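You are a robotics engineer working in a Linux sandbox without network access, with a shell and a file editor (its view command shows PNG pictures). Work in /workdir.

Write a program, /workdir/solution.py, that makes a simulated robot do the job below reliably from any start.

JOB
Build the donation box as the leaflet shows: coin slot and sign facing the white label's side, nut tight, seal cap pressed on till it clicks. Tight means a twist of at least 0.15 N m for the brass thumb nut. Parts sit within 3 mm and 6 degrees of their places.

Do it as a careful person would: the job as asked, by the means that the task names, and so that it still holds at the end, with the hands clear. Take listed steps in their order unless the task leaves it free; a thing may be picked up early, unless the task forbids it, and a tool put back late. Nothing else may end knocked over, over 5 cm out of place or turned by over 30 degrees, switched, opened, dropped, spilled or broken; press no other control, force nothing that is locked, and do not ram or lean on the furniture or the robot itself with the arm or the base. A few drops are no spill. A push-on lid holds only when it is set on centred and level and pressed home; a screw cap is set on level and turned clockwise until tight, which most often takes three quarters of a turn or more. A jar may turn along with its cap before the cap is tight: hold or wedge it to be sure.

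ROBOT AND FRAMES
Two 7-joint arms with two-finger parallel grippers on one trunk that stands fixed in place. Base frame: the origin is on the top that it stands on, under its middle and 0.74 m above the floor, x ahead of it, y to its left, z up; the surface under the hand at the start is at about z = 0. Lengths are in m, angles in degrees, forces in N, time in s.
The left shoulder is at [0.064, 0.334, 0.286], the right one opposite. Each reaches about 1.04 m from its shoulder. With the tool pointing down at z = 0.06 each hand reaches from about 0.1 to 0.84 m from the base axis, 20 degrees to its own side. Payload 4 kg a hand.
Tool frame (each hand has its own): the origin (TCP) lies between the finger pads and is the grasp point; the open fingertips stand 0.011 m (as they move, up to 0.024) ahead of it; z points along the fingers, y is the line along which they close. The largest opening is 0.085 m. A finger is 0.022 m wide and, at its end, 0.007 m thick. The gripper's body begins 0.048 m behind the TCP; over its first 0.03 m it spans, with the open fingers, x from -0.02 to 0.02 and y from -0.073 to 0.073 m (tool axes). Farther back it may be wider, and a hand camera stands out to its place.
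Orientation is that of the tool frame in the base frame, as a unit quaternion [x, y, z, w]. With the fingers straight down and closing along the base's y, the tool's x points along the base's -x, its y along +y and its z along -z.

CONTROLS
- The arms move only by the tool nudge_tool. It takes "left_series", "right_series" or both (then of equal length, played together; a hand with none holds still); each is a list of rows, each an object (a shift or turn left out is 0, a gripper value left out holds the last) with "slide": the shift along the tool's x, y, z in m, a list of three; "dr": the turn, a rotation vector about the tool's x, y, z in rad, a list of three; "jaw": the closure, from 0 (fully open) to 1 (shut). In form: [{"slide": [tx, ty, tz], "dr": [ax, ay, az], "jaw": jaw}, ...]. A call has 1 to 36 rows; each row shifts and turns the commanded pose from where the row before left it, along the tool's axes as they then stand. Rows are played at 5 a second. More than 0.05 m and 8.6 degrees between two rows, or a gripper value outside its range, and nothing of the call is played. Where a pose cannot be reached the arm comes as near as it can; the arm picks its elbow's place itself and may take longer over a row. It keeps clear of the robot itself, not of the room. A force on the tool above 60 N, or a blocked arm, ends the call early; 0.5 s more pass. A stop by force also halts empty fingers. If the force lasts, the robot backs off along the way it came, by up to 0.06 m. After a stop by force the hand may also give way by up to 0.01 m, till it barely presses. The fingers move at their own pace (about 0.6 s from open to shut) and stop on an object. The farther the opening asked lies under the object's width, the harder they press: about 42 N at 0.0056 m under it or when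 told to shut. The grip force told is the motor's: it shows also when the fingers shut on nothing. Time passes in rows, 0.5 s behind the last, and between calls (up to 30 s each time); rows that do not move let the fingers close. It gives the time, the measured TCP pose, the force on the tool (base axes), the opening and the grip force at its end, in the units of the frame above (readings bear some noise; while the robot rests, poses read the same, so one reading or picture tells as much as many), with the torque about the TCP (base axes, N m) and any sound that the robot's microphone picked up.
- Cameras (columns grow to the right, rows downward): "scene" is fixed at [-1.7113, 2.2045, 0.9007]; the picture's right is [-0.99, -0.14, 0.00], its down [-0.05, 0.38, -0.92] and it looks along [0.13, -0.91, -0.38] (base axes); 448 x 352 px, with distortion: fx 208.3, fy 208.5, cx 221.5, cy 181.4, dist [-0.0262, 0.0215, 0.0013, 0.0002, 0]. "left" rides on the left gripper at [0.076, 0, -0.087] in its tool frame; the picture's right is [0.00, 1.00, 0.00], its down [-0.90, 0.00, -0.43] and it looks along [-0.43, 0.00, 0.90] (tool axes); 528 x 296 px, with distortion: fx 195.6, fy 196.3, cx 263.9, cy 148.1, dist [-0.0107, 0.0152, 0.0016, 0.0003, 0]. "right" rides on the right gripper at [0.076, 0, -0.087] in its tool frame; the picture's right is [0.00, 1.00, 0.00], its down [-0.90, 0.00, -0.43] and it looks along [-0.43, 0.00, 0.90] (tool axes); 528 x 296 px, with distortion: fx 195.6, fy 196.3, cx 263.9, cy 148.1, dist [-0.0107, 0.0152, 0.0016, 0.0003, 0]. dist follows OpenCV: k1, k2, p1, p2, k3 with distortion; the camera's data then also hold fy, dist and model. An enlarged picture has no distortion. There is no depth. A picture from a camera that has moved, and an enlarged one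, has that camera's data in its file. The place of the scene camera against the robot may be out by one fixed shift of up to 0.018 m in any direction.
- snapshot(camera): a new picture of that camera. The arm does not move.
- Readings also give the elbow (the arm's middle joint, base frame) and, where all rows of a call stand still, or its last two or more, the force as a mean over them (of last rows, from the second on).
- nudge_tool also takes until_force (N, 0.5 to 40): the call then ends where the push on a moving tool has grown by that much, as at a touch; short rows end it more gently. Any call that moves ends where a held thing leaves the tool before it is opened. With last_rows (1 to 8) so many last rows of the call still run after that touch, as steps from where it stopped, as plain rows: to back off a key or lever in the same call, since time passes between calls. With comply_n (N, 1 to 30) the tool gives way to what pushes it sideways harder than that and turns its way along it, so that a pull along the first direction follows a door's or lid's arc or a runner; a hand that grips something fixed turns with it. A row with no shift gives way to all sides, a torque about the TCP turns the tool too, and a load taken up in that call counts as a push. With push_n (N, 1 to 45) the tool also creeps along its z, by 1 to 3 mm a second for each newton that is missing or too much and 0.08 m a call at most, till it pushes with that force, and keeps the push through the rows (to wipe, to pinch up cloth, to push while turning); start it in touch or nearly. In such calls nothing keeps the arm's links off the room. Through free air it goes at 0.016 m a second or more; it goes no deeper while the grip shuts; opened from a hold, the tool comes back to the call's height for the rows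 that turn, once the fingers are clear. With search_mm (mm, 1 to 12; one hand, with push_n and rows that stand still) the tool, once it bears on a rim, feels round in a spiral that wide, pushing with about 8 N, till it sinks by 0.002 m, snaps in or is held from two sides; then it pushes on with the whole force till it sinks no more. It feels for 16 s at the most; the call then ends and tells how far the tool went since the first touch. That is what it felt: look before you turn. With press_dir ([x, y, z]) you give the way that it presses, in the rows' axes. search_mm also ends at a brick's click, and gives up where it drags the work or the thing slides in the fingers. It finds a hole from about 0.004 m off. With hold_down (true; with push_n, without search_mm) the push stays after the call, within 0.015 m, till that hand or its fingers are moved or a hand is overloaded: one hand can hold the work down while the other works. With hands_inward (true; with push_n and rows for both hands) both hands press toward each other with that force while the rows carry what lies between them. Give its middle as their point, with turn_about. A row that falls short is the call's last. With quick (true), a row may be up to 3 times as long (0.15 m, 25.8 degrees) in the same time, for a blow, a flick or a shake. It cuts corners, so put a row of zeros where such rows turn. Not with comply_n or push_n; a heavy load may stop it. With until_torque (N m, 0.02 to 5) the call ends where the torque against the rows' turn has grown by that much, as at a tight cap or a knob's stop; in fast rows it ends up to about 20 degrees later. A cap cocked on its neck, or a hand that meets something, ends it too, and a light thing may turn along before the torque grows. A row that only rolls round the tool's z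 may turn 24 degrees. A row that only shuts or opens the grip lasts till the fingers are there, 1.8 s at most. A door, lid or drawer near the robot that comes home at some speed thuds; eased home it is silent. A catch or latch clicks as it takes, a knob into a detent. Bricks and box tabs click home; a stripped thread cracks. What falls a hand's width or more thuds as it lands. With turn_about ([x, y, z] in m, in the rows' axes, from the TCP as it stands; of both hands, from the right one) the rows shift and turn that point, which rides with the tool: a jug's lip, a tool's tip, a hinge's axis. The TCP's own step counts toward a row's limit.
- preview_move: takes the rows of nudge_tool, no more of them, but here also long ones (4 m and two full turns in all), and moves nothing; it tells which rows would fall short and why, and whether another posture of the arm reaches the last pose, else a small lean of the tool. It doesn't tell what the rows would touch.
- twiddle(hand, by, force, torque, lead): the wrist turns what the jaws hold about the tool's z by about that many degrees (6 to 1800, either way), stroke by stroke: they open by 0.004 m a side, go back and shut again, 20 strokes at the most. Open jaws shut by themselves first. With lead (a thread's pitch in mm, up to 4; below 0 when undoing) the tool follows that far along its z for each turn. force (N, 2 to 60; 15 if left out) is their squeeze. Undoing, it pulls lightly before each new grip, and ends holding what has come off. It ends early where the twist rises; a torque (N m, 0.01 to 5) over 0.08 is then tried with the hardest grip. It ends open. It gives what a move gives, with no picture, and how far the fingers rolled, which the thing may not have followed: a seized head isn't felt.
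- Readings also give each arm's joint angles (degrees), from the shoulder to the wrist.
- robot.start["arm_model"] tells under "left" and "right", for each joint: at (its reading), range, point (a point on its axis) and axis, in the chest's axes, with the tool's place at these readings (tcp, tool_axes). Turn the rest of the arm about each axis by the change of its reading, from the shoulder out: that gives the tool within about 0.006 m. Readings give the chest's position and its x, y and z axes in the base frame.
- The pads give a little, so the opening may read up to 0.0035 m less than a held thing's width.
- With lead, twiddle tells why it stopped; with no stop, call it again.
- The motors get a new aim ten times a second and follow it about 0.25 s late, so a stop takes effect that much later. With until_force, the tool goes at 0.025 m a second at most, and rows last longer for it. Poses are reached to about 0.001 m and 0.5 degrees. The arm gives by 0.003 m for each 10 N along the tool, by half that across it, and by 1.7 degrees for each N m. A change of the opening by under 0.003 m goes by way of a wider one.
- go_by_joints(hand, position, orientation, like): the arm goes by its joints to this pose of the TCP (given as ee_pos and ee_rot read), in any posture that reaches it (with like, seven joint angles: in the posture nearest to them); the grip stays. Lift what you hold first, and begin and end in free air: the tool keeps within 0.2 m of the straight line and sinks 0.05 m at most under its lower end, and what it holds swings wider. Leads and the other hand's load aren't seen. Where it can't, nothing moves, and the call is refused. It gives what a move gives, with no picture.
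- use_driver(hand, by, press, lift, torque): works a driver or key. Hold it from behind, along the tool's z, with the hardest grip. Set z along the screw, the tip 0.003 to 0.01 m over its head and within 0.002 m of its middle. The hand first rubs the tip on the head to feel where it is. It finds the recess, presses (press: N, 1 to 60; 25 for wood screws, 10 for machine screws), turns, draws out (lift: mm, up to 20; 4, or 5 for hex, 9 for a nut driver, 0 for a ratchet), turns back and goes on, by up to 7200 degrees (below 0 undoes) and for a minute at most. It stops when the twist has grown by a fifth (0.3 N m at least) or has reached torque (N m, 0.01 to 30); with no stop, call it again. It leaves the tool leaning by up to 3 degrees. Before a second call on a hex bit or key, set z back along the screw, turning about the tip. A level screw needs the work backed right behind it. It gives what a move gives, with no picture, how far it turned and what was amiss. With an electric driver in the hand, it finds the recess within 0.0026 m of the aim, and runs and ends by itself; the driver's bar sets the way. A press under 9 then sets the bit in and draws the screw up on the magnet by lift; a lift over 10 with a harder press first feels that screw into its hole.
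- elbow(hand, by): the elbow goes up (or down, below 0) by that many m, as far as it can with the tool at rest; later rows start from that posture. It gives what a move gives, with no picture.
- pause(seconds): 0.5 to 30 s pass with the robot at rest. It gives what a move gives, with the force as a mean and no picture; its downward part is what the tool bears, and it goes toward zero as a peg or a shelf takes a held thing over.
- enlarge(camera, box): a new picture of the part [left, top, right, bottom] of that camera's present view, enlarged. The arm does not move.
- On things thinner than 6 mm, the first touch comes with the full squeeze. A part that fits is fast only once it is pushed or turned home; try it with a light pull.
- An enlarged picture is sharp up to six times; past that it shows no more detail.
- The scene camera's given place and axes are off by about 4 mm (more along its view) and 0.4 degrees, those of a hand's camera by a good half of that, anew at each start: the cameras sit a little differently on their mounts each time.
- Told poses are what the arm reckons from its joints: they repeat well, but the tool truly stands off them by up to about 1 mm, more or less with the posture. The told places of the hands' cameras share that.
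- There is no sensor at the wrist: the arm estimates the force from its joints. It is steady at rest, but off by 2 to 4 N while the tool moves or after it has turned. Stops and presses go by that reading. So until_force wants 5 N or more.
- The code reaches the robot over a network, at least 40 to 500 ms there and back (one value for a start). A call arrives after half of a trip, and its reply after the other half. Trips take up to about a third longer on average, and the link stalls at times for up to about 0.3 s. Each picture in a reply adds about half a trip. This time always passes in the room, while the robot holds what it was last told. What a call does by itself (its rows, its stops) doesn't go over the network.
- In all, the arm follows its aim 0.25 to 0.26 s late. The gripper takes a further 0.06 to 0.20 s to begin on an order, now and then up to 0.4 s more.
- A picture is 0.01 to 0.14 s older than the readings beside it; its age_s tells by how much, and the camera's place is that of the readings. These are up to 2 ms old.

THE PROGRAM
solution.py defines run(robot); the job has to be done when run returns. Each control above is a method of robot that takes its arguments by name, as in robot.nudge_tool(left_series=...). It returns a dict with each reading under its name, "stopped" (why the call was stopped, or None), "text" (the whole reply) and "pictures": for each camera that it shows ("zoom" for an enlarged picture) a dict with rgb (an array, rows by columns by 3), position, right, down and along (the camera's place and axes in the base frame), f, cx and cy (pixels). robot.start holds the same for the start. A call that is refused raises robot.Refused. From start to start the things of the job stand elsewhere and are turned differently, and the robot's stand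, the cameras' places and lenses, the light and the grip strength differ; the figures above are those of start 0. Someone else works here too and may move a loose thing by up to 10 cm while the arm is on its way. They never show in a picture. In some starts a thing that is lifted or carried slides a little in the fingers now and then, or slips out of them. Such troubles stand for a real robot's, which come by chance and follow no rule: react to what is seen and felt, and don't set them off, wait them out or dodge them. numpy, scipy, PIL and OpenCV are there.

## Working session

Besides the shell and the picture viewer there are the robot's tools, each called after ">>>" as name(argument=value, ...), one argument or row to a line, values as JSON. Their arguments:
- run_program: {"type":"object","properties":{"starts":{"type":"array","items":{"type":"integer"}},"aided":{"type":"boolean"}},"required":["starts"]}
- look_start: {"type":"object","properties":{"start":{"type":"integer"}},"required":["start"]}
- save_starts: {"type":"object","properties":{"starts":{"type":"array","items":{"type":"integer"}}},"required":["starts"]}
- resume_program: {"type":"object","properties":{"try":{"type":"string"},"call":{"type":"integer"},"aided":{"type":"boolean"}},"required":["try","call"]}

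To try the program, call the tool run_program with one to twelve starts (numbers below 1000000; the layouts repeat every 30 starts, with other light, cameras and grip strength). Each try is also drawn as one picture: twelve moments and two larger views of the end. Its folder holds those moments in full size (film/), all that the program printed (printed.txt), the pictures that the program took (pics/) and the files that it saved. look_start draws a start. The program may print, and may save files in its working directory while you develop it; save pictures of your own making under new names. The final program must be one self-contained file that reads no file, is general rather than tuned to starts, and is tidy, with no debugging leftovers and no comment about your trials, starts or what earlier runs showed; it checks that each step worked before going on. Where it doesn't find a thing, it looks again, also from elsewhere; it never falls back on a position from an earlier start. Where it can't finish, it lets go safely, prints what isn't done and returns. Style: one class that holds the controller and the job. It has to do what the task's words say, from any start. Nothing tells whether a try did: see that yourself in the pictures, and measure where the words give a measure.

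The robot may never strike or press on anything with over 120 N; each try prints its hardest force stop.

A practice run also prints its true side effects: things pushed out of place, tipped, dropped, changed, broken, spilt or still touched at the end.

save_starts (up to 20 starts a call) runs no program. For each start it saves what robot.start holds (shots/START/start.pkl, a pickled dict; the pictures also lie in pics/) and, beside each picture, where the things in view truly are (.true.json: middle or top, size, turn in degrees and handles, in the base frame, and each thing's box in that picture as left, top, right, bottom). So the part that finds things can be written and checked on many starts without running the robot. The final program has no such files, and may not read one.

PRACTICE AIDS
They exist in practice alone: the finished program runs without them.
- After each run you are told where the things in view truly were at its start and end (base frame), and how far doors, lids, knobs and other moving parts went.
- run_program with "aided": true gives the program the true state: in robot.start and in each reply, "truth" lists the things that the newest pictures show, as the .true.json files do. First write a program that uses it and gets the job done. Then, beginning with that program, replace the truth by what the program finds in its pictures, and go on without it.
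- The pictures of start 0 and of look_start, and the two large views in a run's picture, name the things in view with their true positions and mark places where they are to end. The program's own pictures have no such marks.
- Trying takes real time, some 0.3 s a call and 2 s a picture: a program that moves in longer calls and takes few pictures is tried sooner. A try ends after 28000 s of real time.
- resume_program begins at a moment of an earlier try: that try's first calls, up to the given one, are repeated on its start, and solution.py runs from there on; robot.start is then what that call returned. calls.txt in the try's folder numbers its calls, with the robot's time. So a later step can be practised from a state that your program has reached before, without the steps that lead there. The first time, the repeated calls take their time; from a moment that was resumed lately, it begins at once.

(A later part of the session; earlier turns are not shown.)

>>> save_starts(
  starts=[20,21,22,23,24,25,26,27,28,29],
)

```text
shots/20: start.pkl, pics/000_scene.true.json, pics/000_right.true.json, pics/000_left.true.json
shots/21: start.pkl, pics/000_scene.true.json, pics/000_right.true.json, pics/000_left.true.json
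shots/22: start.pkl, pics/000_scene.true.json, pics/000_right.true.json, pics/000_left.true.json
shots/23: start.pkl, pics/000_scene.true.json, pics/000_right.true.json, pics/000_left.true.json
shots/24: start.pkl, pics/000_scene.true.json, pics/000_right.true.json, pics/000_left.true.json
shots/25: start.pkl, pics/000_scene.true.json, pics/000_right.true.json, pics/000_left.true.json
shots/26: start.pkl, pics/000_scene.true.json, pics/000_right.true.json, pics/000_left.true.json
shots/27: start.pkl, pics/000_scene.true.json, pics/000_right.true.json, pics/000_left.true.json
shots/28: start.pkl, pics/000_scene.true.json, pics/000_right.true.json, pics/000_left.true.json
shots/29: start.pkl, pics/000_scene.true.json, pics/000_right.true.json, pics/000_left.true.json
```

```bash
cd /workdir; mkdir -p tmp; python3 -c "
import cv2,numpy as np
ims=[]
for s in [2,3,11,12]:
    row=[cv2.imread(f'shots/{s}/pics/000_{c}.png') for c in ['left','right']]
    ims.append(np.hstack(row))
cv2.imwrite('tmp/a.png',cv2.resize(np.vstack(ims),None,fx=1.4,fy=1.4,interpolation=cv2.INTER_CUBIC))
"
```

```text
(no output)
```

View /workdir/tmp/a.png

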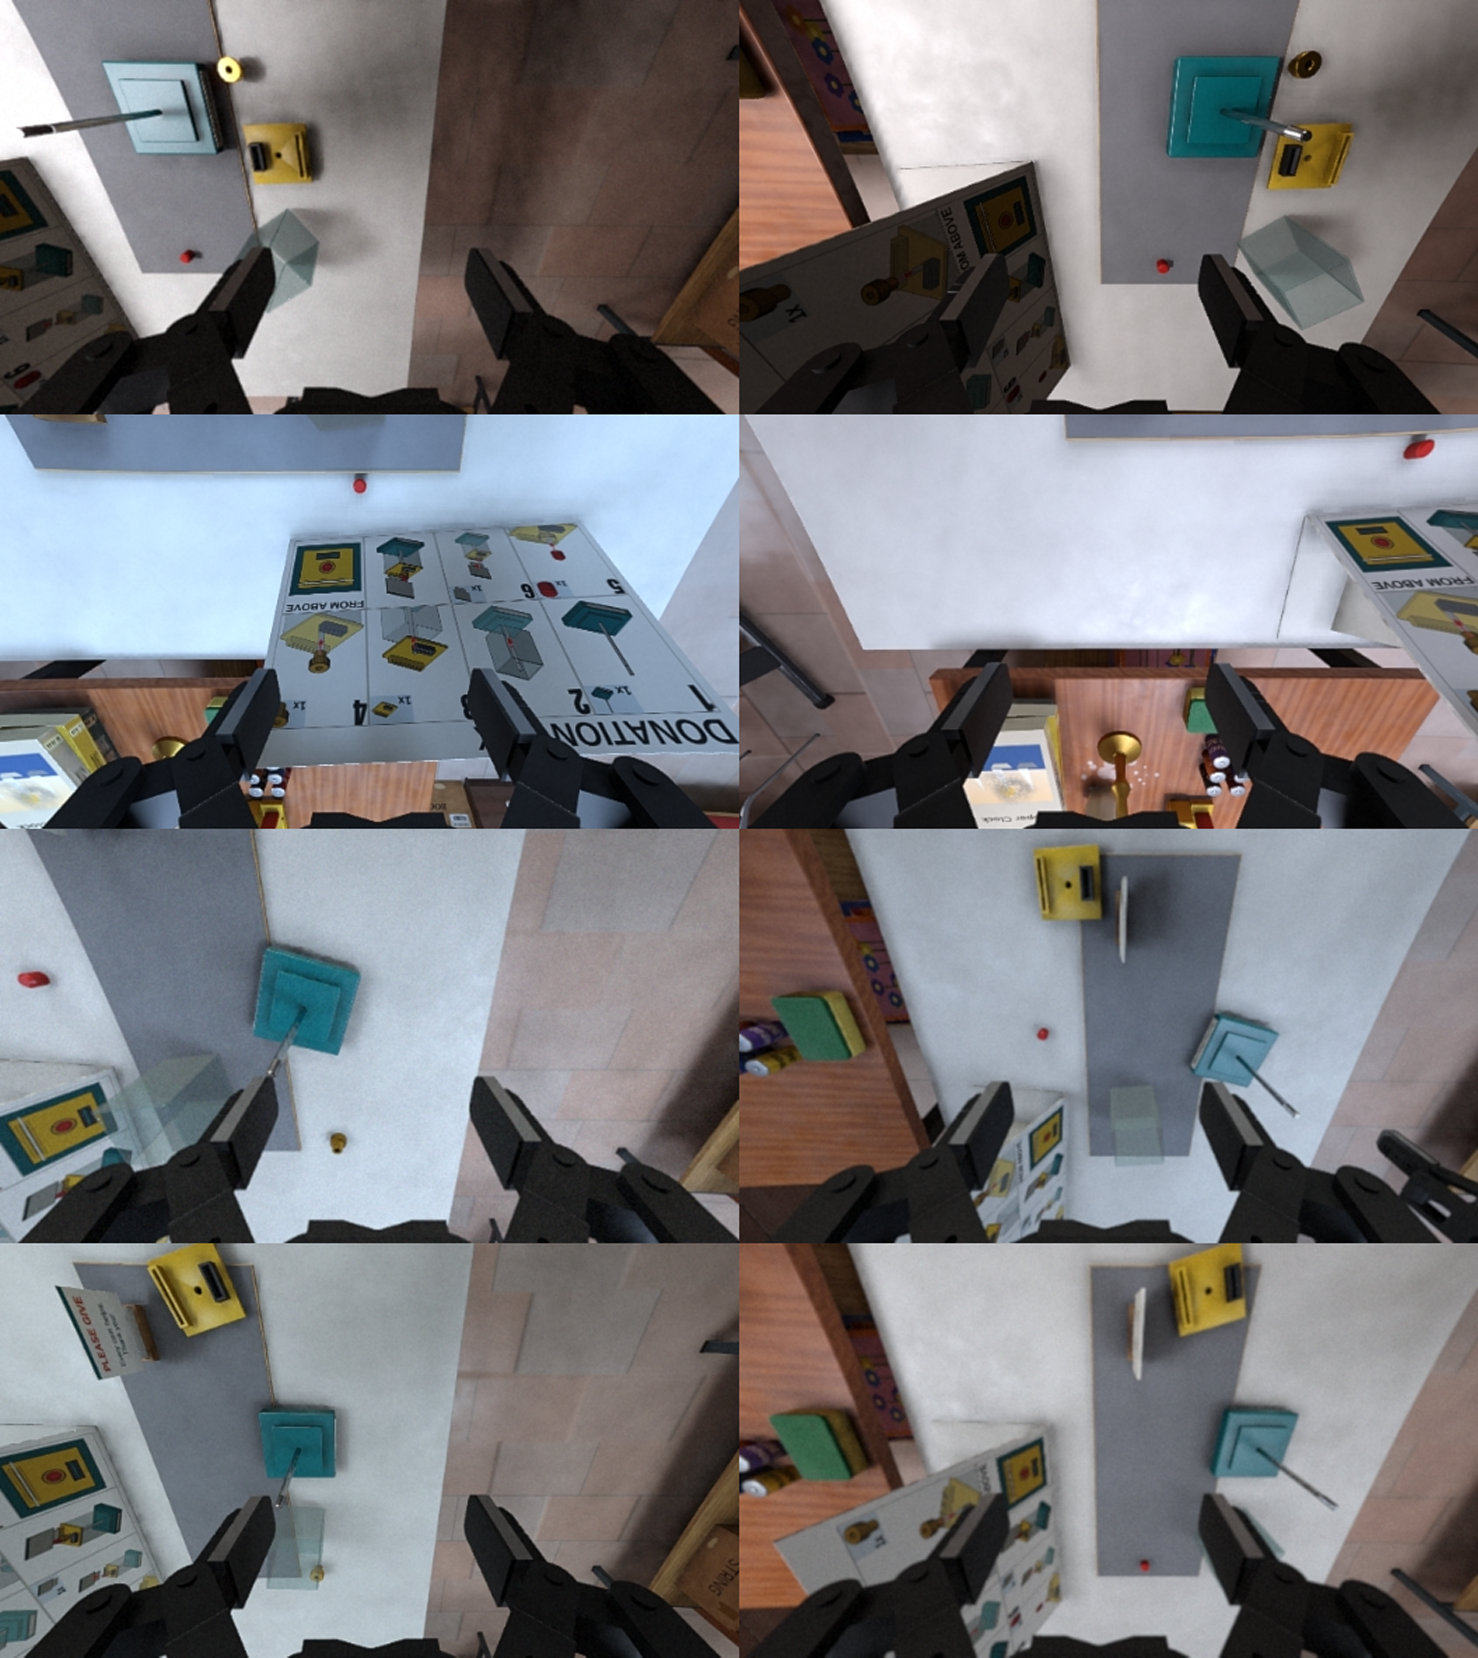

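```bash
cd /workdir; python3 -c "
import json,glob
for s in range(20,30):
    th={}
    for c in ['scene','left','right']:
        for t in json.load(open(f'shots/{s}/pics/000_{c}.true.json'))['things']: th[t['name']]=t
    import pickle
    d=pickle.load(open(f'shots/{s}/start.pkl','rb'))
    print('---',s,d['left_ee_pos'],d['right_ee_pos'],d['pictures']['scene']['position'],d['pictures']['left']['f'],d['pictures']['left']['dist'])
    for n,t in th.items():
        if 'centre' in t and 'yaw' in t: print('  ',n,t['centre'],t['yaw'],t['tilt'],t['foot_top_z'])
"
```

```text
--- 20 [0.4142, 0.2012, 0.3461] [0.4384, -0.1399, 0.3211] [-0.0915  0.0126  0.787 ] 195.6 [-0.0107  0.0152  0.0016  0.0003  0.    ]
   donation box base [0.265, 0.002, 0.096] -87.0 0 [0.007, 0.185]
   clear coin case [0.132, 0.038, 0.055] 81.0 0 [0.0, 0.11]
   coin slot lid [0.261, -0.133, 0.02] 3.0 0 [0.007, 0.033]
   appeal sign [0.359, -0.194, 0.055] -87.0 0 [0.007, 0.103]
   brass thumb nut [0.146, 0.199, 0.013] 9.0 0 [0.0, 0.026]
   donation box leaflet [0.56, 0.143, 0.133] -94.0 0 [0.0, 0.265]
   grey work board [0.3, 0.004, 0.011] -87.0 0 [0.0, 0.021]
--- 21 [0.4402, 0.1326, 0.3075] [0.4217, -0.1838, 0.322] [-2.3372  2.0185  1.3528] 195.6 [-0.0107  0.0152  0.0016  0.0003  0.    ]
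   donation box base [0.3, -0.04, 0.096] -90.0 0 [0.007, 0.185]
   clear coin case [0.355, 0.092, 0.062] -84.0 0 [0.007, 0.117]
   coin slot lid [0.169, -0.047, 0.013] -88.0 0 [0.0, 0.026]
   appeal sign [0.385, -0.24, 0.055] -90.0 0 [0.007, 0.103]
   donation box leaflet [0.586, 0.154, 0.133] -91.0 0 [0.0, 0.265]
   grey work board [0.335, -0.04, 0.011] -90.0 0 [0.0, 0.021]
--- 22 [0.5378, 0.0751, 0.2932] [0.3645, -0.2807, 0.3311] [-3.1123  2.6387  1.4065] 195.6 [-0.0107  0.0152  0.0016  0.0003  0.    ]
   donation box base [0.3, -0.04, 0.096] -90.0 0 [0.007, 0.185]
   clear coin case [0.355, 0.092, 0.062] -84.0 0 [0.007, 0.117]
   coin slot lid [0.203, -0.213, 0.018] -100.0 6 [-0.001, 0.036]
   appeal sign [0.385, -0.24, 0.055] -90.0 0 [0.007, 0.103]
   donation box leaflet [0.592, 0.237, 0.133] -80.0 0 [0.0, 0.265]
   grey work board [0.335, -0.04, 0.011] -90.0 0 [0.0, 0.021]
   battery [0.888, -0.09, 0.085] -113.0 0 [0.06, 0.11]
--- 23 [0.4362, 0.1431, 0.342] [0.4094, -0.2089, 0.3468] [-0.7485  2.0634  1.3893] 195.6 [-0.0107  0.0152  0.0016  0.0003  0.    ]
   donation box base [0.172, -0.038, 0.093] 45.0 3 [0.0, 0.186]
   clear coin case [0.355, 0.092, 0.062] -84.0 0 [0.007, 0.117]
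   coin slot lid [0.308, -0.246, 0.02] 11.0 0 [0.007, 0.033]
   appeal sign [0.385, -0.24, 0.055] -90.0 0 [0.007, 0.103]
   red seal cap [0.488, -0.009, 0.009] -41.0 0 [0.0, 0.018]
   donation box leaflet [0.584, 0.241, 0.133] -90.0 0 [0.0, 0.265]
   grey work board [0.335, -0.04, 0.011] -90.0 0 [0.0, 0.021]
--- 24 [0.4596, -0.0025, 0.366] [0.5109, -0.4811, 0.2894] [-0.0934 -0.0139  0.7858] 195.6 [-0.0107  0.0152  0.0016  0.0003  0.    ]
   donation box base [0.177, -0.065, 0.093] 73.0 3 [0.0, 0.186]
   clear coin case [0.355, 0.092, 0.062] -84.0 0 [0.007, 0.117]
   coin slot lid [0.273, -0.262, 0.02] -29.0 0 [0.007, 0.033]
   appeal sign [0.385, -0.24, 0.055] -90.0 0 [0.007, 0.103]
   brass thumb nut [0.245, 0.06, 0.02] -101.0 0 [0.007, 0.033]
   donation box leaflet [0.599, 0.177, 0.133] -88.0 0 [0.0, 0.265]
   grey work board [0.335, -0.04, 0.011] -90.0 0 [0.0, 0.021]
   book [0.901, -0.424, 0.075] -90.0 0 [0.06, 0.09]
--- 25 [0.4593, 0.0249, 0.3645] [0.4257, -0.4133, 0.3504] [-2.889   2.1642  1.163 ] 195.6 [-0.0107  0.0152  0.0016  0.0003  0.    ]
   donation box base [0.3, -0.09, 0.096] -90.0 0 [0.007, 0.185]
   clear coin case [0.181, 0.144, 0.055] -91.0 0 [0.0, 0.11]
   coin slot lid [0.201, -0.227, 0.017] 178.0 7 [-0.001, 0.036]
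   appeal sign [0.385, -0.29, 0.055] -90.0 0 [0.007, 0.103]
   red seal cap [0.345, 0.145, 0.016] 180.0 0 [0.007, 0.025]
   donation box leaflet [0.607, 0.126, 0.133] -84.0 0 [0.0, 0.265]
   grey work board [0.335, -0.09, 0.011] -90.0 0 [0.0, 0.021]
--- 26 [0.4518, 0.0862, 0.3232] [0.536, -0.3508, 0.2568] [-2.7851  2.9654  1.3604] 195.6 [-0.0107  0.0152  0.0016  0.0003  0.    ]
   donation box base [0.168, -0.07, 0.089] 1.0 0 [0.0, 0.178]
   clear coin case [0.357, 0.027, 0.062] -84.0 0 [0.007, 0.117]
   coin slot lid [0.294, -0.24, 0.02] 0.0 0 [0.007, 0.033]
   appeal sign [0.389, -0.305, 0.055] -90.0 0 [0.007, 0.103]
   donation box leaflet [0.599, 0.203, 0.133] -93.0 0 [0.0, 0.265]
   grey work board [0.338, -0.105, 0.011] -90.0 0 [0.0, 0.021]
   candlestick [0.91, -0.3, 0.138] 180.0 0 [0.06, 0.215]
   book [0.901, -0.474, 0.075] -90.0 0 [0.06, 0.09]
   battery [0.888, -0.14, 0.085] -113.0 0 [0.06, 0.11]
--- 27 [0.4502, 0.4356, 0.3596] [0.375, -0.0311, 0.3216] [2.4861 1.6003 1.4399] 195.6 [-0.0107  0.0152  0.0016  0.0003  0.    ]
   donation box base [0.481, 0.166, 0.093] 169.0 4 [0.0, 0.186]
   clear coin case [0.667, 0.168, 0.055] -89.0 0 [0.0, 0.11]
   coin slot lid [0.208, 0.047, 0.02] 171.0 0 [0.007, 0.033]
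   appeal sign [0.21, -0.035, 0.055] -180.0 0 [0.007, 0.103]
   brass thumb nut [0.593, 0.151, 0.013] -99.0 0 [0.0, 0.026]
   red seal cap [0.459, -0.125, 0.009] 37.0 0 [0.0, 0.018]
   grey work board [0.41, 0.015, 0.011] -180.0 0 [0.0, 0.021]
   donation box leaflet [0.607, -0.26, 0.133] 177.0 0 [0.0, 0.265]
--- 28 [0.4572, 0.0471, 0.3644] [0.4283, -0.5209, 0.3569] [-0.1053 -0.0319  0.7824] 195.6 [-0.0107  0.0152  0.0016  0.0003  0.    ]
   donation box base [0.3, -0.14, 0.096] -90.0 0 [0.007, 0.185]
   clear coin case [0.167, -0.056, 0.055] 4.0 0 [0.0, 0.11]
   coin slot lid [0.201, -0.261, 0.017] 81.0 6 [-0.001, 0.036]
   appeal sign [0.385, -0.34, 0.055] -90.0 0 [0.007, 0.103]
   brass thumb nut [0.165, 0.106, 0.013] 162.0 180 [0.0, 0.026]
   red seal cap [0.457, -0.059, 0.009] 73.0 0 [0.0, 0.018]
   donation box leaflet [0.605, -0.014, 0.133] -85.0 0 [0.0, 0.265]
   grey work board [0.335, -0.14, 0.011] -90.0 0 [0.0, 0.021]
--- 29 [0.4592, 0.0244, 0.3663] [0.5449, -0.422, 0.2749] [ 2.7196 -0.5854  1.5766] 195.6 [-0.0107  0.0152  0.0016  0.0003  0.    ]
   donation box base [0.508, -0.181, 0.093] -138.0 4 [0.0, 0.185]
   clear coin case [0.38, -0.316, 0.062] 141.0 0 [0.007, 0.117]
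   coin slot lid [0.23, 0.003, 0.02] 48.0 0 [0.007, 0.033]
   appeal sign [0.124, -0.103, 0.055] 135.0 0 [0.007, 0.103]
   brass thumb nut [0.583, -0.31, 0.013] 137.0 0 [0.0, 0.026]
   red seal cap [0.583, -0.443, 0.009] -174.0 0 [0.0, 0.018]
   donation box leaflet [0.339, -0.611, 0.133] 131.0 0 [0.0, 0.265]
   grey work board [0.3, -0.209, 0.011] 135.0 0 [0.0, 0.021]
```

```bash
cd /workdir; mkdir -p dev; cat > dev/lib.py <<'EOF'
import numpy as np, cv2, pickle
from scipy.spatial.transform import Rotation as Rot
CAM_P=np.array([0.076,0,-0.087])
CAM_R=np.array([[0,1,0],[-0.9018,0,-0.4321],[-0.4321,0,0.9018]]).T
def down(yaw):
    # tool z down, tool x along direction yaw (deg)
    a=np.radians(yaw); x=np.array([np.cos(a),np.sin(a),0]); z=np.array([0,0,-1.]); return np.column_stack([x,np.cross(z,x),z])
def cam_pose(eye,target,up):
    z=np.array(target,float)-eye; z/=np.linalg.norm(z)
    y=-np.array(up,float); y-=z*(y@z); y/=np.linalg.norm(y)
    Rc=np.column_stack([np.cross(y,z),y,z]); R=Rc@CAM_R.T
    R=Rot.from_matrix(R).as_matrix()
    return np.array(eye)-R@CAM_P,R
class B:
    def __init__(s,robot): s.r=robot; s.s=robot.start; s.n=0
    def pose(s,h): return np.array(s.s[h+'_ee_pos']),Rot.from_quat(s.s[h+'_ee_rot']).as_matrix()
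    def rows(s,h,p,R,step=0.045,ang=8.0,jaw=None):
        p0,R0=s.pose(h); p=np.array(p,float)
        rv=Rot.from_matrix(R0.T@R).as_rotvec()
        n=max(1,int(np.ceil(max(np.linalg.norm(p-p0)/step,np.degrees(np.linalg.norm(rv))/ang))))
        out=[]
        for i in range(n):
            Ri=R0@Rot.from_rotvec(rv*i/n).as_matrix()
            r={'slide':(Ri.T@(p-p0)/n).tolist(),'dr':(rv/n).tolist()}
            if jaw is not None: r['jaw']=jaw
            out.append(r)
        return out
    def move(s,h,p,R,step=0.045,ang=8.0,jaw=None,**kw):
        rows=s.rows(h,p,R,step,ang,jaw)
        while rows:
            s.s=s.r.nudge_tool(**{h+'_series':rows[:36]},**kw); rows=rows[36:]
            if s.s['stopped']: break
        p1,R1=s.pose(h)
        print('move',h,np.round(p,4),'err',np.round((p1-p)*1000,1),round(np.degrees(Rot.from_matrix(R1.T@R).magnitude()),2),s.s['stopped'],'F',s.s[h+'_wrist_force'],'j',s.s[h+'_joint angles'],'t',s.s['clock'])
        return s.s
    def joints(s,h,p,R,**kw):
        s.s=s.r.go_by_joints(hand=h,position=list(map(float,p)),orientation=Rot.from_matrix(R).as_quat().tolist(),**kw)
        p1,R1=s.pose(h)
        print('joints',h,np.round(p,4),'err',np.round((p1-p)*1000,1),round(np.degrees(Rot.from_matrix(R1.T@R).magnitude()),2),s.s['stopped'],'j',s.s[h+'_joint angles'],'t',s.s['clock'])
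        return s.s
    def snap(s,h):
        r=s.r.snapshot(camera=h); return r
    def zoom(s,h,box):
        r=s.r.enlarge(camera=h,box=[int(b) for b in box]); return r
EOF
cat > dev/e1.py <<'EOF'
def run(robot):
    b=B(robot)
    print([a for a in dir(robot) if not a.startswith('_')])
    p,R=cam_pose(np.array([0.36,0.19,0.36]),[0.58,0.17,0.13],[0,0,-1])
    print(p,R)
    rows=b.rows('left',p,R)
    r=robot.preview_move(left_series=rows); print(r)
    p=p+[0,0,0.0]
    r=b.move('left',[0.40,0.17,0.37],down(180))
    print(r['text']); print({k:v for k,v in r.items() if k not in('pictures','text')}); print({k:{a:(x if a!='rgb' else x.shape) for a,x in v.items()} for k,v in r['pictures'].items()})
    r=b.move('left',[0.40,0.17,0.37],Rot.from_rotvec([0,-0.2,0]).as_matrix()@down(180))
    r=b.snap('left'); print(r['text']);print(r.keys())
    for box in ([130,40,400,200],[130,60,264,135],[264,60,398,135],[130,120,264,195],[264,120,398,195],[220,100,300,180]):
        r=b.zoom('left',box); print(r['text']); print({k:{a:(x if a!='rgb' else x.shape) for a,x in v.items()} for k,v in r['pictures'].items()})
EOF
cat dev/lib.py dev/e1.py > solution.py
```

```text
(no output)
```

>>> run_program(
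  starts=[0],
  aided=true,
)

```text
start 0: the program ran to its end; ended at 6 s after 10 calls; force stops 0; side effects: none; picture: runs/004_start0/film.png
truly, at the start (base frame, m): donation box base middle [0.175, -0.09, 0.093], turned 24.0 degrees; clear coin case middle [0.355, 0.042, 0.062], turned -84.0 degrees; coin slot lid middle [0.46, -0.32, 0.018], turned -31.0 degrees; appeal sign middle [0.385, -0.29, 0.055], turned -90.0 degrees; donation box leaflet middle [0.592, 0.17, 0.133], turned -82.0 degrees; grey work board middle [0.335, -0.09, 0.011], turned -90.0 degrees
truly, at the end (base frame, m): donation box base middle [0.175, -0.09, 0.093], turned 24.0 degrees; clear coin case middle [0.355, 0.042, 0.062], turned -84.0 degrees; coin slot lid middle [0.46, -0.32, 0.018], turned -31.0 degrees; appeal sign middle [0.385, -0.29, 0.055], turned -90.0 degrees; donation box leaflet middle [0.592, 0.17, 0.133], turned -82.0 degrees; grey work board middle [0.335, -0.09, 0.011], turned -90.0 degrees
0.001, 0.038]}, {'name': 'appeal sign', 'centre': [0.385, -0.29, 0.055], 'size': [0.09, 0.003, 0.096], 'yaw': -90.0, 'tilt': 0, 'foot_top_z': [0.007, 0.103]}, {'name': 'donation box leaflet', 'centre': [0.592, 0.17, 0.133], 'size': [0.42, 0.193, 0.265], 'yaw': -82.0, 'tilt': 0, 'foot_top_z': [0.0, 0.265]}, {'name': 'grey work board', 'centre': [0.335, -0.09, 0.011], 'size': [0.56, 0.22, 0.021], 'yaw': -90.0, 'tilt': 0, 'foot_top_z': [0.0, 0.021]}]}
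{}
move left [0.4  0.17 0.37] err [ 0.3 -1.1 -0.3] 0.21 None F [0.1, -1.1, 1.0] j [31.7, 1.1, 2.0, 95.1, 5.8, 73.7, 149.1] t 3.2
taken
dict_keys(['stopped', 'text', 'taken', 'truth', 'pictures'])
1.85 times; it has an f, cx and cy of its own
{'zoom': {'position': array([0.3077, 0.1698, 0.4388]), 'right': array([-0.0012,  1.    , -0.0021]), 'down': array([0.7973, 0.0022, 0.6036]), 'along': array([ 0.6036, -0.0009, -0.7973]), 'f': 362.3, 'cx': 262.1, 'cy': 200.4, 'age_s': 0.024, 'rgb': (296, 528, 3)}}
3.93 times; it has an f, cx and cy of its own
{'zoom': {'position': array([0.3077, 0.1698, 0.4388]), 'right': array([-0.0012,  1.    , -0.0021]), 'down': array([0.7974, 0.0022, 0.6035]), 'along': array([ 0.6035, -0.0009, -0.7974]), 'f': 768.7, 'cx': 527.6, 'cy': 346.9, 'age_s': 0.051, 'rgb': (296, 528, 3)}}
3.93 times; it has an f, cx and cy of its own
{'zoom': {'position': array([0.3077, 0.1698, 0.4388]), 'right': array([-0.0012,  1.    , -0.002 ]), 'down': array([0.7975, 0.0022, 0.6034]), 'along': array([ 0.6034, -0.0008, -0.7975]), 'f': 769.6, 'cx': -0.4, 'cy': 347.1, 'age_s': 0.047, 'rgb': (296, 528, 3)}}
3.93 times; it has an f, cx and cy of its own
{'zoom': {'position': array([0.3077, 0.1698, 0.4388]), 'right': array([-0.0012,  1.    , -0.002 ]), 'down': array([0.7975, 0.0021, 0.6034]), 'along': array([ 0.6034, -0.0008, -0.7975]), 'f': 768.7, 'cx': 527.6, 'cy': 111.5, 'age_s': 0.033, 'rgb': (296, 528, 3)}}
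3.93 times; it has an f, cx and cy of its own
{'zoom': {'position': array([0.3077, 0.1698, 0.4388]), 'right': array([-0.0012,  1.    , -0.002 ]), 'down': array([0.7974, 0.0021, 0.6034]), 'along': array([ 0.6034, -0.0008, -0.7974]), 'f': 769.6, 'cx': -0.4, 'cy': 111.5, 'age_s': 0.04, 'rgb': (296, 528, 3)}}
3.71 times; it has an f, cx and cy of its own
{'zoom': {'position': array([0.3077, 0.1698, 0.4388]), 'right': array([-0.0011,  1.    , -0.002 ]), 'down': array([0.7974, 0.0021, 0.6035]), 'along': array([ 0.6035, -0.0009, -0.7974]), 'f': 726.1, 'cx': 278.4, 'cy': 178.2, 'age_s': 0.026, 'rgb': (296, 528, 3)}}
```

```bash
cd /workdir; ls -R runs/004_start0; cut -c1-1500 runs/004_start0/printed.txt | head -60; cat runs/004_start0/calls.txt | cut -c1-300
```

```text
runs/004_start0:
calls.txt
film
film.png
pics
printed.txt
solution.py

runs/004_start0/film:
00_0s.png
01_0s.png
02_0s.png
03_5s.png
04_5s.png
05_5s.png
06_5s.png
07_5s.png
08_5s.png
09_6s.png
10_6s.png
11_6s.png

runs/004_start0/pics:
000_left.json
000_left.png
000_right.json
000_right.png
000_scene.json
000_scene.png
004_left.json
004_left.png
005_zoom.json
005_zoom.png
006_zoom.json
006_zoom.png
007_zoom.json
007_zoom.png
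008_zoom.json
008_zoom.png
009_zoom.json
009_zoom.png
011_zoom.json
011_zoom.png
['Refused', 'start']
[0.45900714 0.18099935 0.30116485] [[-9.45835831e-01  9.05357460e-02  3.11765713e-01]
 [ 8.59850755e-02  9.95893206e-01 -2.83423375e-02]
 [-3.13051350e-01 -5.20417043e-18 -9.49736201e-01]]
{'stopped': None, 'text': 'every row is in reach', 'every row is in reach': '', 'truth': [{'name': 'donation box base', 'centre': [0.175, -0.09, 0.093], 'size': [0.112, 0.112, 0.178], 'yaw': 24.0, 'tilt': 3, 'foot_top_z': [0.0, 0.186]}, {'name': 'clear coin case', 'centre': [0.355, 0.042, 0.062], 'size': [0.081, 0.081, 0.11], 'yaw': -84.0, 'tilt': 0, 'foot_top_z': [0.007, 0.117]}, {'name': 'coin slot lid', 'centre': [0.46, -0.32, 0.018], 'size': [0.086, 0.086, 0.026], 'yaw': -31.0, 'tilt': 6, 'foot_top_z': [-0.001, 0.038]}, {'name': 'appeal sign', 'centre': [0.385, -0.29, 0.055], 'size': [0.09, 0.003, 0.096], 'yaw': -90.0, 'tilt': 0, 'foot_top_z': [0.007, 0.103]}, {'name': 'donation box leaflet', 'centre': [0.592, 0.17, 0.133], 'size': [0.42, 0.193, 0.265], 'yaw': -82.0, 'tilt': 0, 'foot_top_z': [0.0, 0.265]}, {'name': 'grey work board', 'centre': [0.335, -0.09, 0.011], 'size': [0.56, 0.22, 0.021], 'yaw': -90.0, 'tilt': 0, 'foot_top_z': [0.0, 0.021]}], 'pictures': {}}
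move left [0.4  0.17 0.37] err [0.3 0.6 0.3] 0.16 None F [-0.2, -1.6, -0.9] j [28.5, 8.4, 4.4, 85.7, -0.7, 85.9, 155.9] t 2.0
clock: 2.0
left_ee_pos: [0.4003, 0.1706, 0.3703]
left_ee_rot: [0.0, 1.0, -0.001, -0.001]
left_wrist_force: [-0.2, -1.6, -0.9]
left_moment: [0.41, -0.06, -0.02]
left_finger_gap: 0.0853
left_grip_force: 0.0
left_joint angles: [28.5, 8.4, 4.4, 85.7, -0.7, 85.9, 155.9]
left_elbow: [0.117, 0.305, 0.702]
right_ee_pos: [0.4914, -0.3807, 0.3063]
right_ee_rot: [-0.001, 1.0, 0.0, 0.001]
right_wrist_force: [-1.4, 0.6, -0.8]
right_moment: [-0.15, -0.26, -0.06]
right_finger_gap: 0.0853
right_grip_force: 0.0
right_joint angles: [37.6, 28.3, 70.5, 86.9, -26.8, 83.6, -146.2]
right_elbow: [0.228, -0.2131, 0.6542]
left joints allow a turn about the tool's z of: [20.0, -340.0]
chest position: [0.0, -0.0001, 0.2857]
chest axes: [[1.0, 0.0001, 0.0], [-0.0001, 1.0, 0.0], [0.0, 0.0, 1.0]]
{'stopped': None, 'clock': 2.0, 'left_ee_pos': [0.4003, 0.1706, 0.3703], 'left_ee_rot': [0.0, 1.0, -0.001, -0.001], 'left_wrist_force': [-0.2, -1.6, -0.9], 'left_moment': [0.41, -0.06, -0.02], 'left_finger_gap': 0.0853, 'left_grip_force': 0.0, 'left_joint angles': [28.5, 8.4, 4.4, 85.7, -0.7, 85.9, 155.9], 'left_elbow': [0.117, 0.305, 0.702], 'right_ee_pos': [0.4914, -0.3807, 0.3063], 'right_ee_rot': [-0.001, 1.0, 0.0, 0.001], 'right_wrist_force': [-1.4, 0.6, -0.8], 'right_moment': [-0.15, -0.26, -0.06], 'right_finger_gap': 0.0853, 'right_grip_force': 0.0, 'right_joint angles': [37.6, 28.3, 70.5, 86.9, -26.8, 83.6, -146.2], 'right_elbow': [0.228, -0.2131, 0.6542], "left joints allow a turn about the tool's z of": [20.0, -340.0], 'chest position': [0.0, -0.0001, 0.2857], 'chest axes': [[1.0, 0.0001, 0.0], [-0.0001, 1.0, 0.0], [0.0, 0.0, 1.0]], 'truth': [{'name': 'donation box base', 'centre':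 [0.175, -0.09, 0.093], 'size': [0.112, 0.112, 0.178], 'yaw': 24.0, 'tilt': 3, 'foot_top_z': [0.0, 0.186]}, {'name': 'clear coin case', 'centre': [0.355, 0.042, 0.062], 'size': [0.081, 0.081, 0.11], 'yaw': -84.0, 'tilt': 0, 'foot_top_z': [0.007, 0.117]}, {'name': 'coin slot lid', 'centre': [0.46, -0.32, 0.018], 'size': [0.086, 0.086, 0.026], 'yaw': -31.0, 'tilt': 6, 'foot_top_z': [-0.001, 0.038]}, {'name': 'appeal sign', 'centre': [0.385, -0.29, 0.055], 'size': [0.09, 0.003, 0.096], 'yaw': -90.0, 'tilt': 0, 'foot_top_z': [0.007, 0.103]}, {'name': 'donation box leaflet', 'centre': [0.592, 0
{}
move left [0.4  0.17 0.37] err [ 0.3 -1.1 -0.3] 0.21 None F [0.1, -1.1, 1.0] j [31.7, 1.1, 2.0, 95.1, 5.8, 73.7, 149.1] t 3.2
taken
dict_keys(['stopped', 'text', 'taken', 'truth', 'pictures'])
1.85 times; it has an f, cx and cy of its own
{'zoom': {'position': array([0.3077, 0.1698, 0.4388]), 'right': array([-0.0012,  1.    , -0.0021]), 'down': array([0.7973, 0.0022, 0.6036]), 'along': array([ 0.6036, -0.0009, -0.7973]), 'f': 362.3, 'cx': 262.1, 'cy': 200.4, 'age_s': 0.024, 'rgb': (296, 528, 3)}}
3.93 times; it has an f, cx and cy of its own
{'zoom': {'position': array([0.3077, 0.1698, 0.4388]), 'right': array([-0.0012,  1.    , -0.0021]), 'down': array([0.7974, 0.0022, 0.6035]), 'along': array([ 0.6035, -0.0009, -0.7974]), 'f': 768.7, 'cx': 527.6, 'cy': 346.9, 'age_s': 0.051, 'rgb': (296, 528, 3)}}
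3.93 times; it has an f, cx and cy of its own
{'zoom': {'position': array([0.3077, 0.1698, 0.4388]), 'right': array([-0.0012,  1.    , -0.002 ]), 'down': array([0.7975, 0.0022, 0.6034]), 'along': array([ 0.6034, -0.0008, -0.7975]), 'f': 769.6, 'cx': -0.4, 'cy': 347.1, 'age_s': 0.047, 'rgb': (296, 528, 3)}}
3.93 times; it has an f, cx and cy of its own
{'zoom': {'position': array([0.3077, 0.1698, 0.4388]), 'right': array([-0.0012,  1.    , -0.002 ]), 'down': array([0.7975, 0.0021, 0.6034]), 'along': array([ 0.6034, -0.0008, -0.7975]), 'f': 768.7, 'cx': 527.6, 'cy': 111.5, 'age_s': 0.033, 'rgb': (296, 528, 3)}}
3.93 times; it has an f, cx and cy of its own
{'zoom': {'position': array([0.3077, 0.1698, 0.4388]), 'right': array([-0.0012,  1.    , -0.002 ]), 'down': array([0.7974, 0.0021, 0.6034]), 'along': array([ 0.6034, -0.0008, -0.7974]), 'f': 769.6, 'cx': -0.4, 'cy': 111.5, 'age_s': 0.04, 'rgb': (296, 528, 3)}}
3.71 times; it has an f, cx and cy of its own
{'zoom': {'position': array([0.3077, 0.1698, 0.4388]), 'right': array([-0.0011,  1.    , -0.002 ]), 'down': array([0.7974, 0.0021, 0.6035]), 'along': array([ 0.6035, -0.0009, -0.7974]), 'f': 726.1, 'cx': 278.4, 'cy': 178.2, 'age_s': 0.026, 'rgb': (296, 528, 3)}}
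1 0.2 s preview_move
2 2.0 s nudge_tool
3 3.2 s nudge_tool
4 3.5 s snapshot
5 3.9 s enlarge
6 4.2 s enlarge
7 4.6 s enlarge
8 4.9 s enlarge
9 5.2 s enlarge
10 5.6 s enlarge
```

View /workdir/runs/004_start0/film.png

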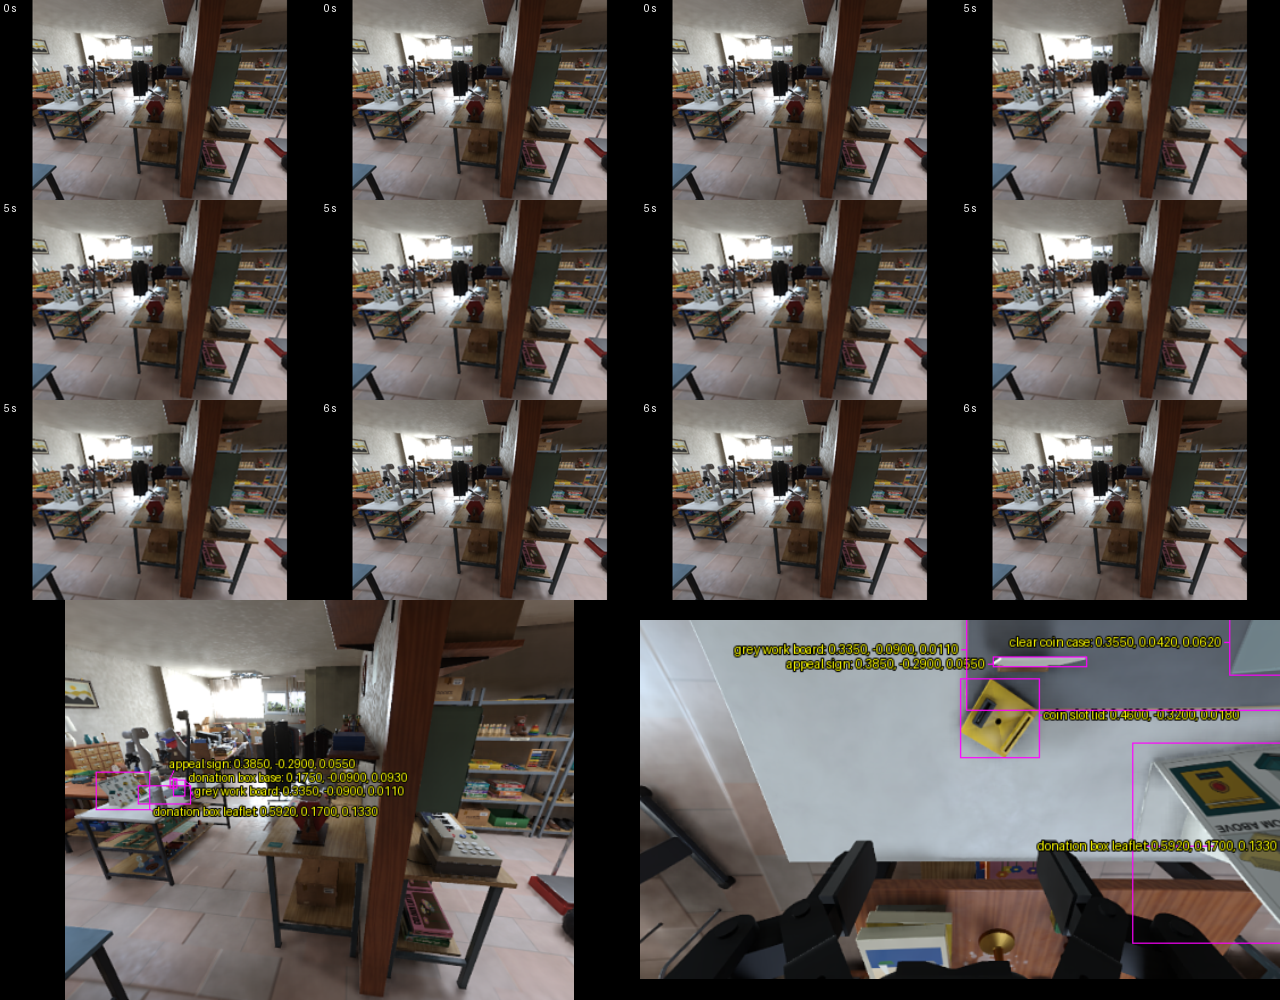

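```bash
cd /workdir; python3 -c "
import cv2,numpy as np
d='runs/004_start0/pics/'
L=lambda n:cv2.imread(d+n+'.png')
a=np.vstack([np.hstack([L('006_zoom'),L('007_zoom')]),np.hstack([L('008_zoom'),L('009_zoom')]),np.hstack([L('004_left'),L('005_zoom')])])
cv2.imwrite('tmp/a.png',cv2.resize(a[::-1,::-1],None,fx=1.4,fy=1.4,interpolation=cv2.INTER_CUBIC))
"
```

```text
(no output)
```

View /workdir/tmp/a.png

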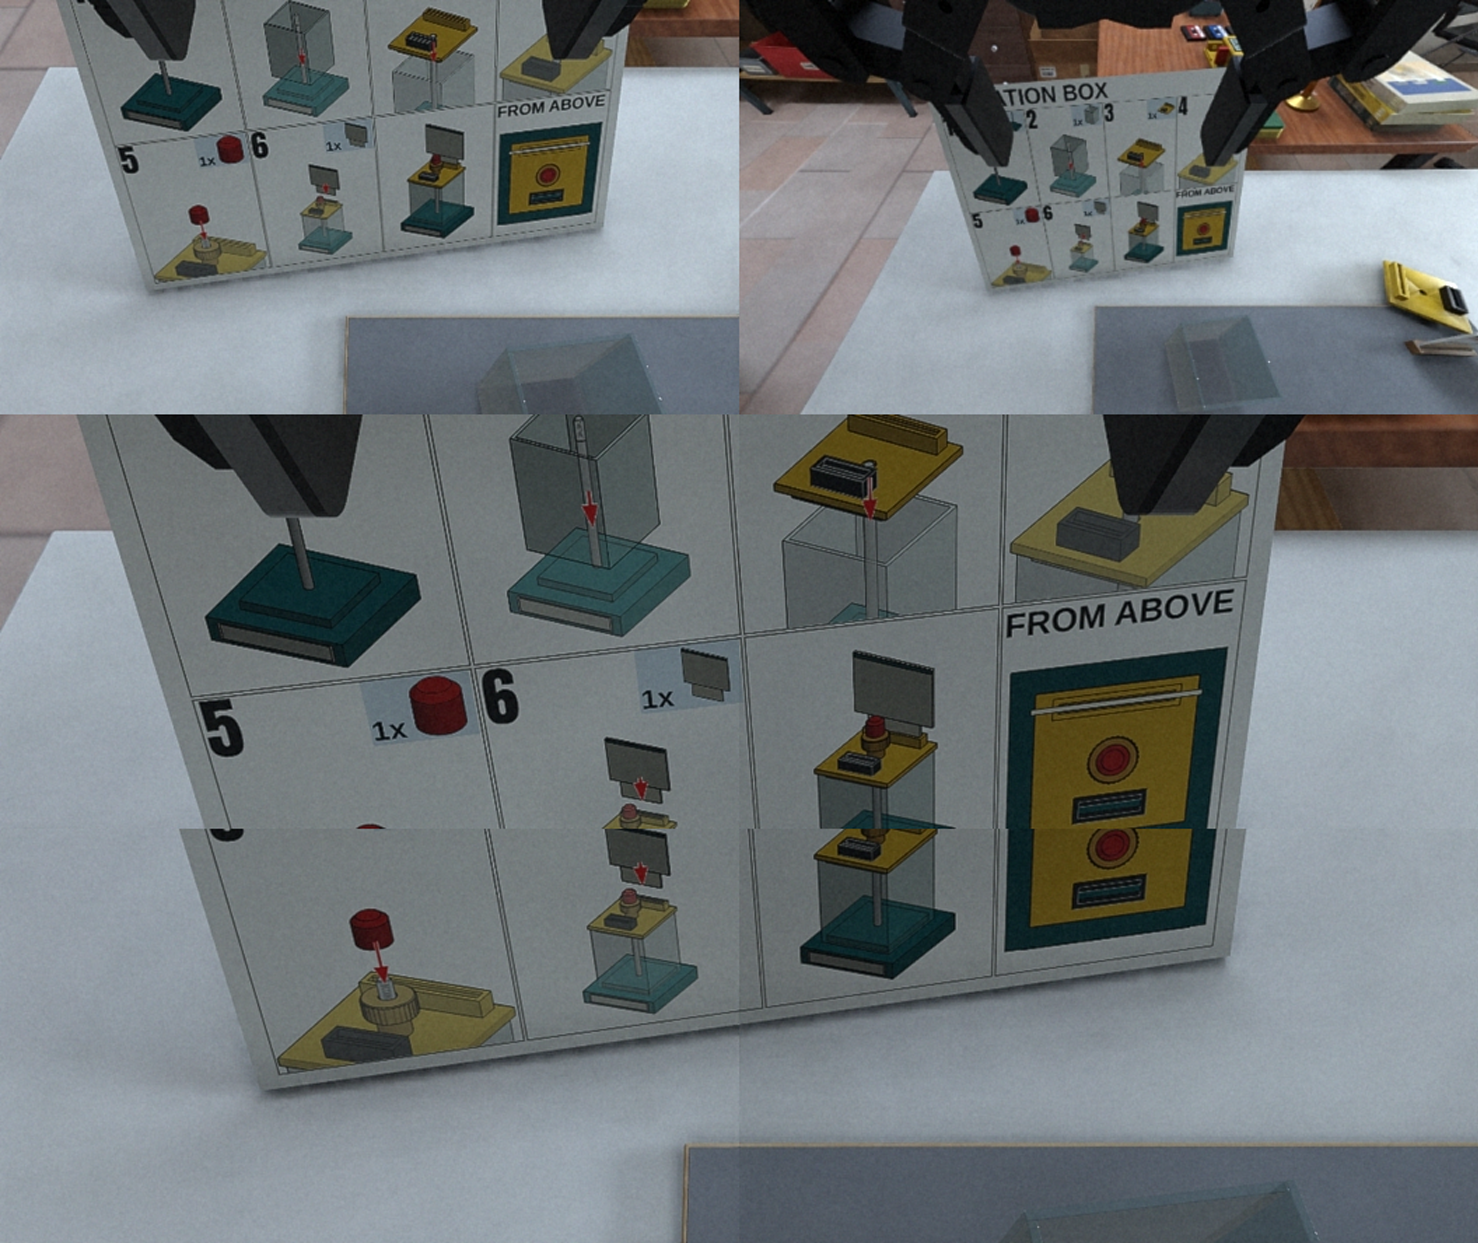

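```bash
cd /workdir; cat >> dev/lib.py <<'EOF'
    def aim(s,h,target,size,tag=''):
        p,R=s.pose(h); c=p+R@CAM_P; Rc=R@CAM_R
        q=Rc.T@(np.array(target)-c); u=263.9+195.6*q[0]/q[2]; v=148.1+196.3*q[1]/q[2]
        hh=max(25,195.6*size/q[2]/2); w=hh*528/296
        u=np.clip(u,w,528-w); v=np.clip(v,hh,296-hh)
        r=s.zoom(h,[u-w,v-hh,u+w,v+hh]); print('zoom',tag,r['text']); s.n+=1
        pickle.dump(r['pictures']['zoom'],open(f'z{s.n:02d}_{tag}.pkl','wb'))
        cv2.imwrite(f'z{s.n:02d}_{tag}.png',r['pictures']['zoom']['rgb'][...,::-1])
        return r
    def view(s,h,target,az,el,dist,size,tag,flip=False,safe=0.33):
        # camera at azimuth az (deg, from target), elevation el; fingers on the far/upper side
        a,e=np.radians([az,el]); d=np.array([np.cos(a)*np.cos(e),np.sin(a)*np.cos(e),np.sin(e)])
        up=np.array([np.cos(a),np.sin(a),0])*np.sin(e)-np.array([0,0,np.cos(e)])
        if flip: up=-up
        p,R=cam_pose(np.array(target)+dist*d,target,up)
        p0,R0=s.pose(h)
        try:
            s.move(h,[p0[0],p0[1],max(p0[2],safe)],R0)
            s.joints(h,[p[0],p[1],max(p[2],safe)],R,like=s.s[h+'_joint angles'])
            s.move(h,p,R)
        except s.r.Refused as e:
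            print('refused',tag,e); return
        s.r.pause(seconds=0.5)
        return s.aim(h,target,size,tag)
EOF
cat > dev/e2.py <<'EOF'
def run(robot):
    b=B(robot)
    base=np.array([0.51,0.05,0.007]);case=np.array([0.652,0.181,0.0]);lid=np.array([0.287,0.033,0.007]);sign=np.array([0.31,-0.035,0.007]);nut=np.array([0.567,-0.121,0]);cap=np.array([0.572,0.143,0])
    Z=lambda z:np.array([0,0,z])
    b.move('right',[0.3,-0.45,0.38],down(180))
    b.view('left',base+Z(0.02),90,35,0.3,0.12,'base')
    b.aim('left',base+Z(0.09),0.22,'base'); b.aim('left',base+Z(0.16),0.06,'rod'); b.aim('left',cap+Z(0.01),0.03,'cap')
    b.view('left',base+Z(0.02),180,88,0.38,0.14,'basetop')
    b.aim('left',base+Z(0.178),0.03,'rodtop')
    b.view('left',lid+Z(0.015),180,88,0.25,0.11,'lidtop')
    b.aim('left',sign+Z(0.02),0.11,'signtop')
    b.view('left',lid+Z(0.015),90,30,0.25,0.07,'lidside')
    b.aim('left',sign+Z(0.05),0.13,'sign')
    b.view('left',lid+Z(0.015),135,35,0.25,0.07,'lidside')
    b.aim('left',sign+Z(0.05),0.13,'sign')
    b.view('left',case+Z(0.05),120,40,0.28,0.17,'case')
    b.view('left',case+Z(0.05),180,88,0.3,0.15,'casetop')
    b.move('left',[0.3,0.45,0.38],down(180))
    b.view('right',nut+Z(0.013),180,88,0.18,0.04,'nuttop')
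    b.view('right',nut+Z(0.013),180,30,0.18,0.04,'nutside')
    b.view('right',sign+Z(0.05),-130,35,0.25,0.13,'signback')
    b.aim('right',sign+Z(0.01),0.05,'stand')
EOF
cat dev/lib.py dev/e2.py > solution.py
```

```text
(no output)
```

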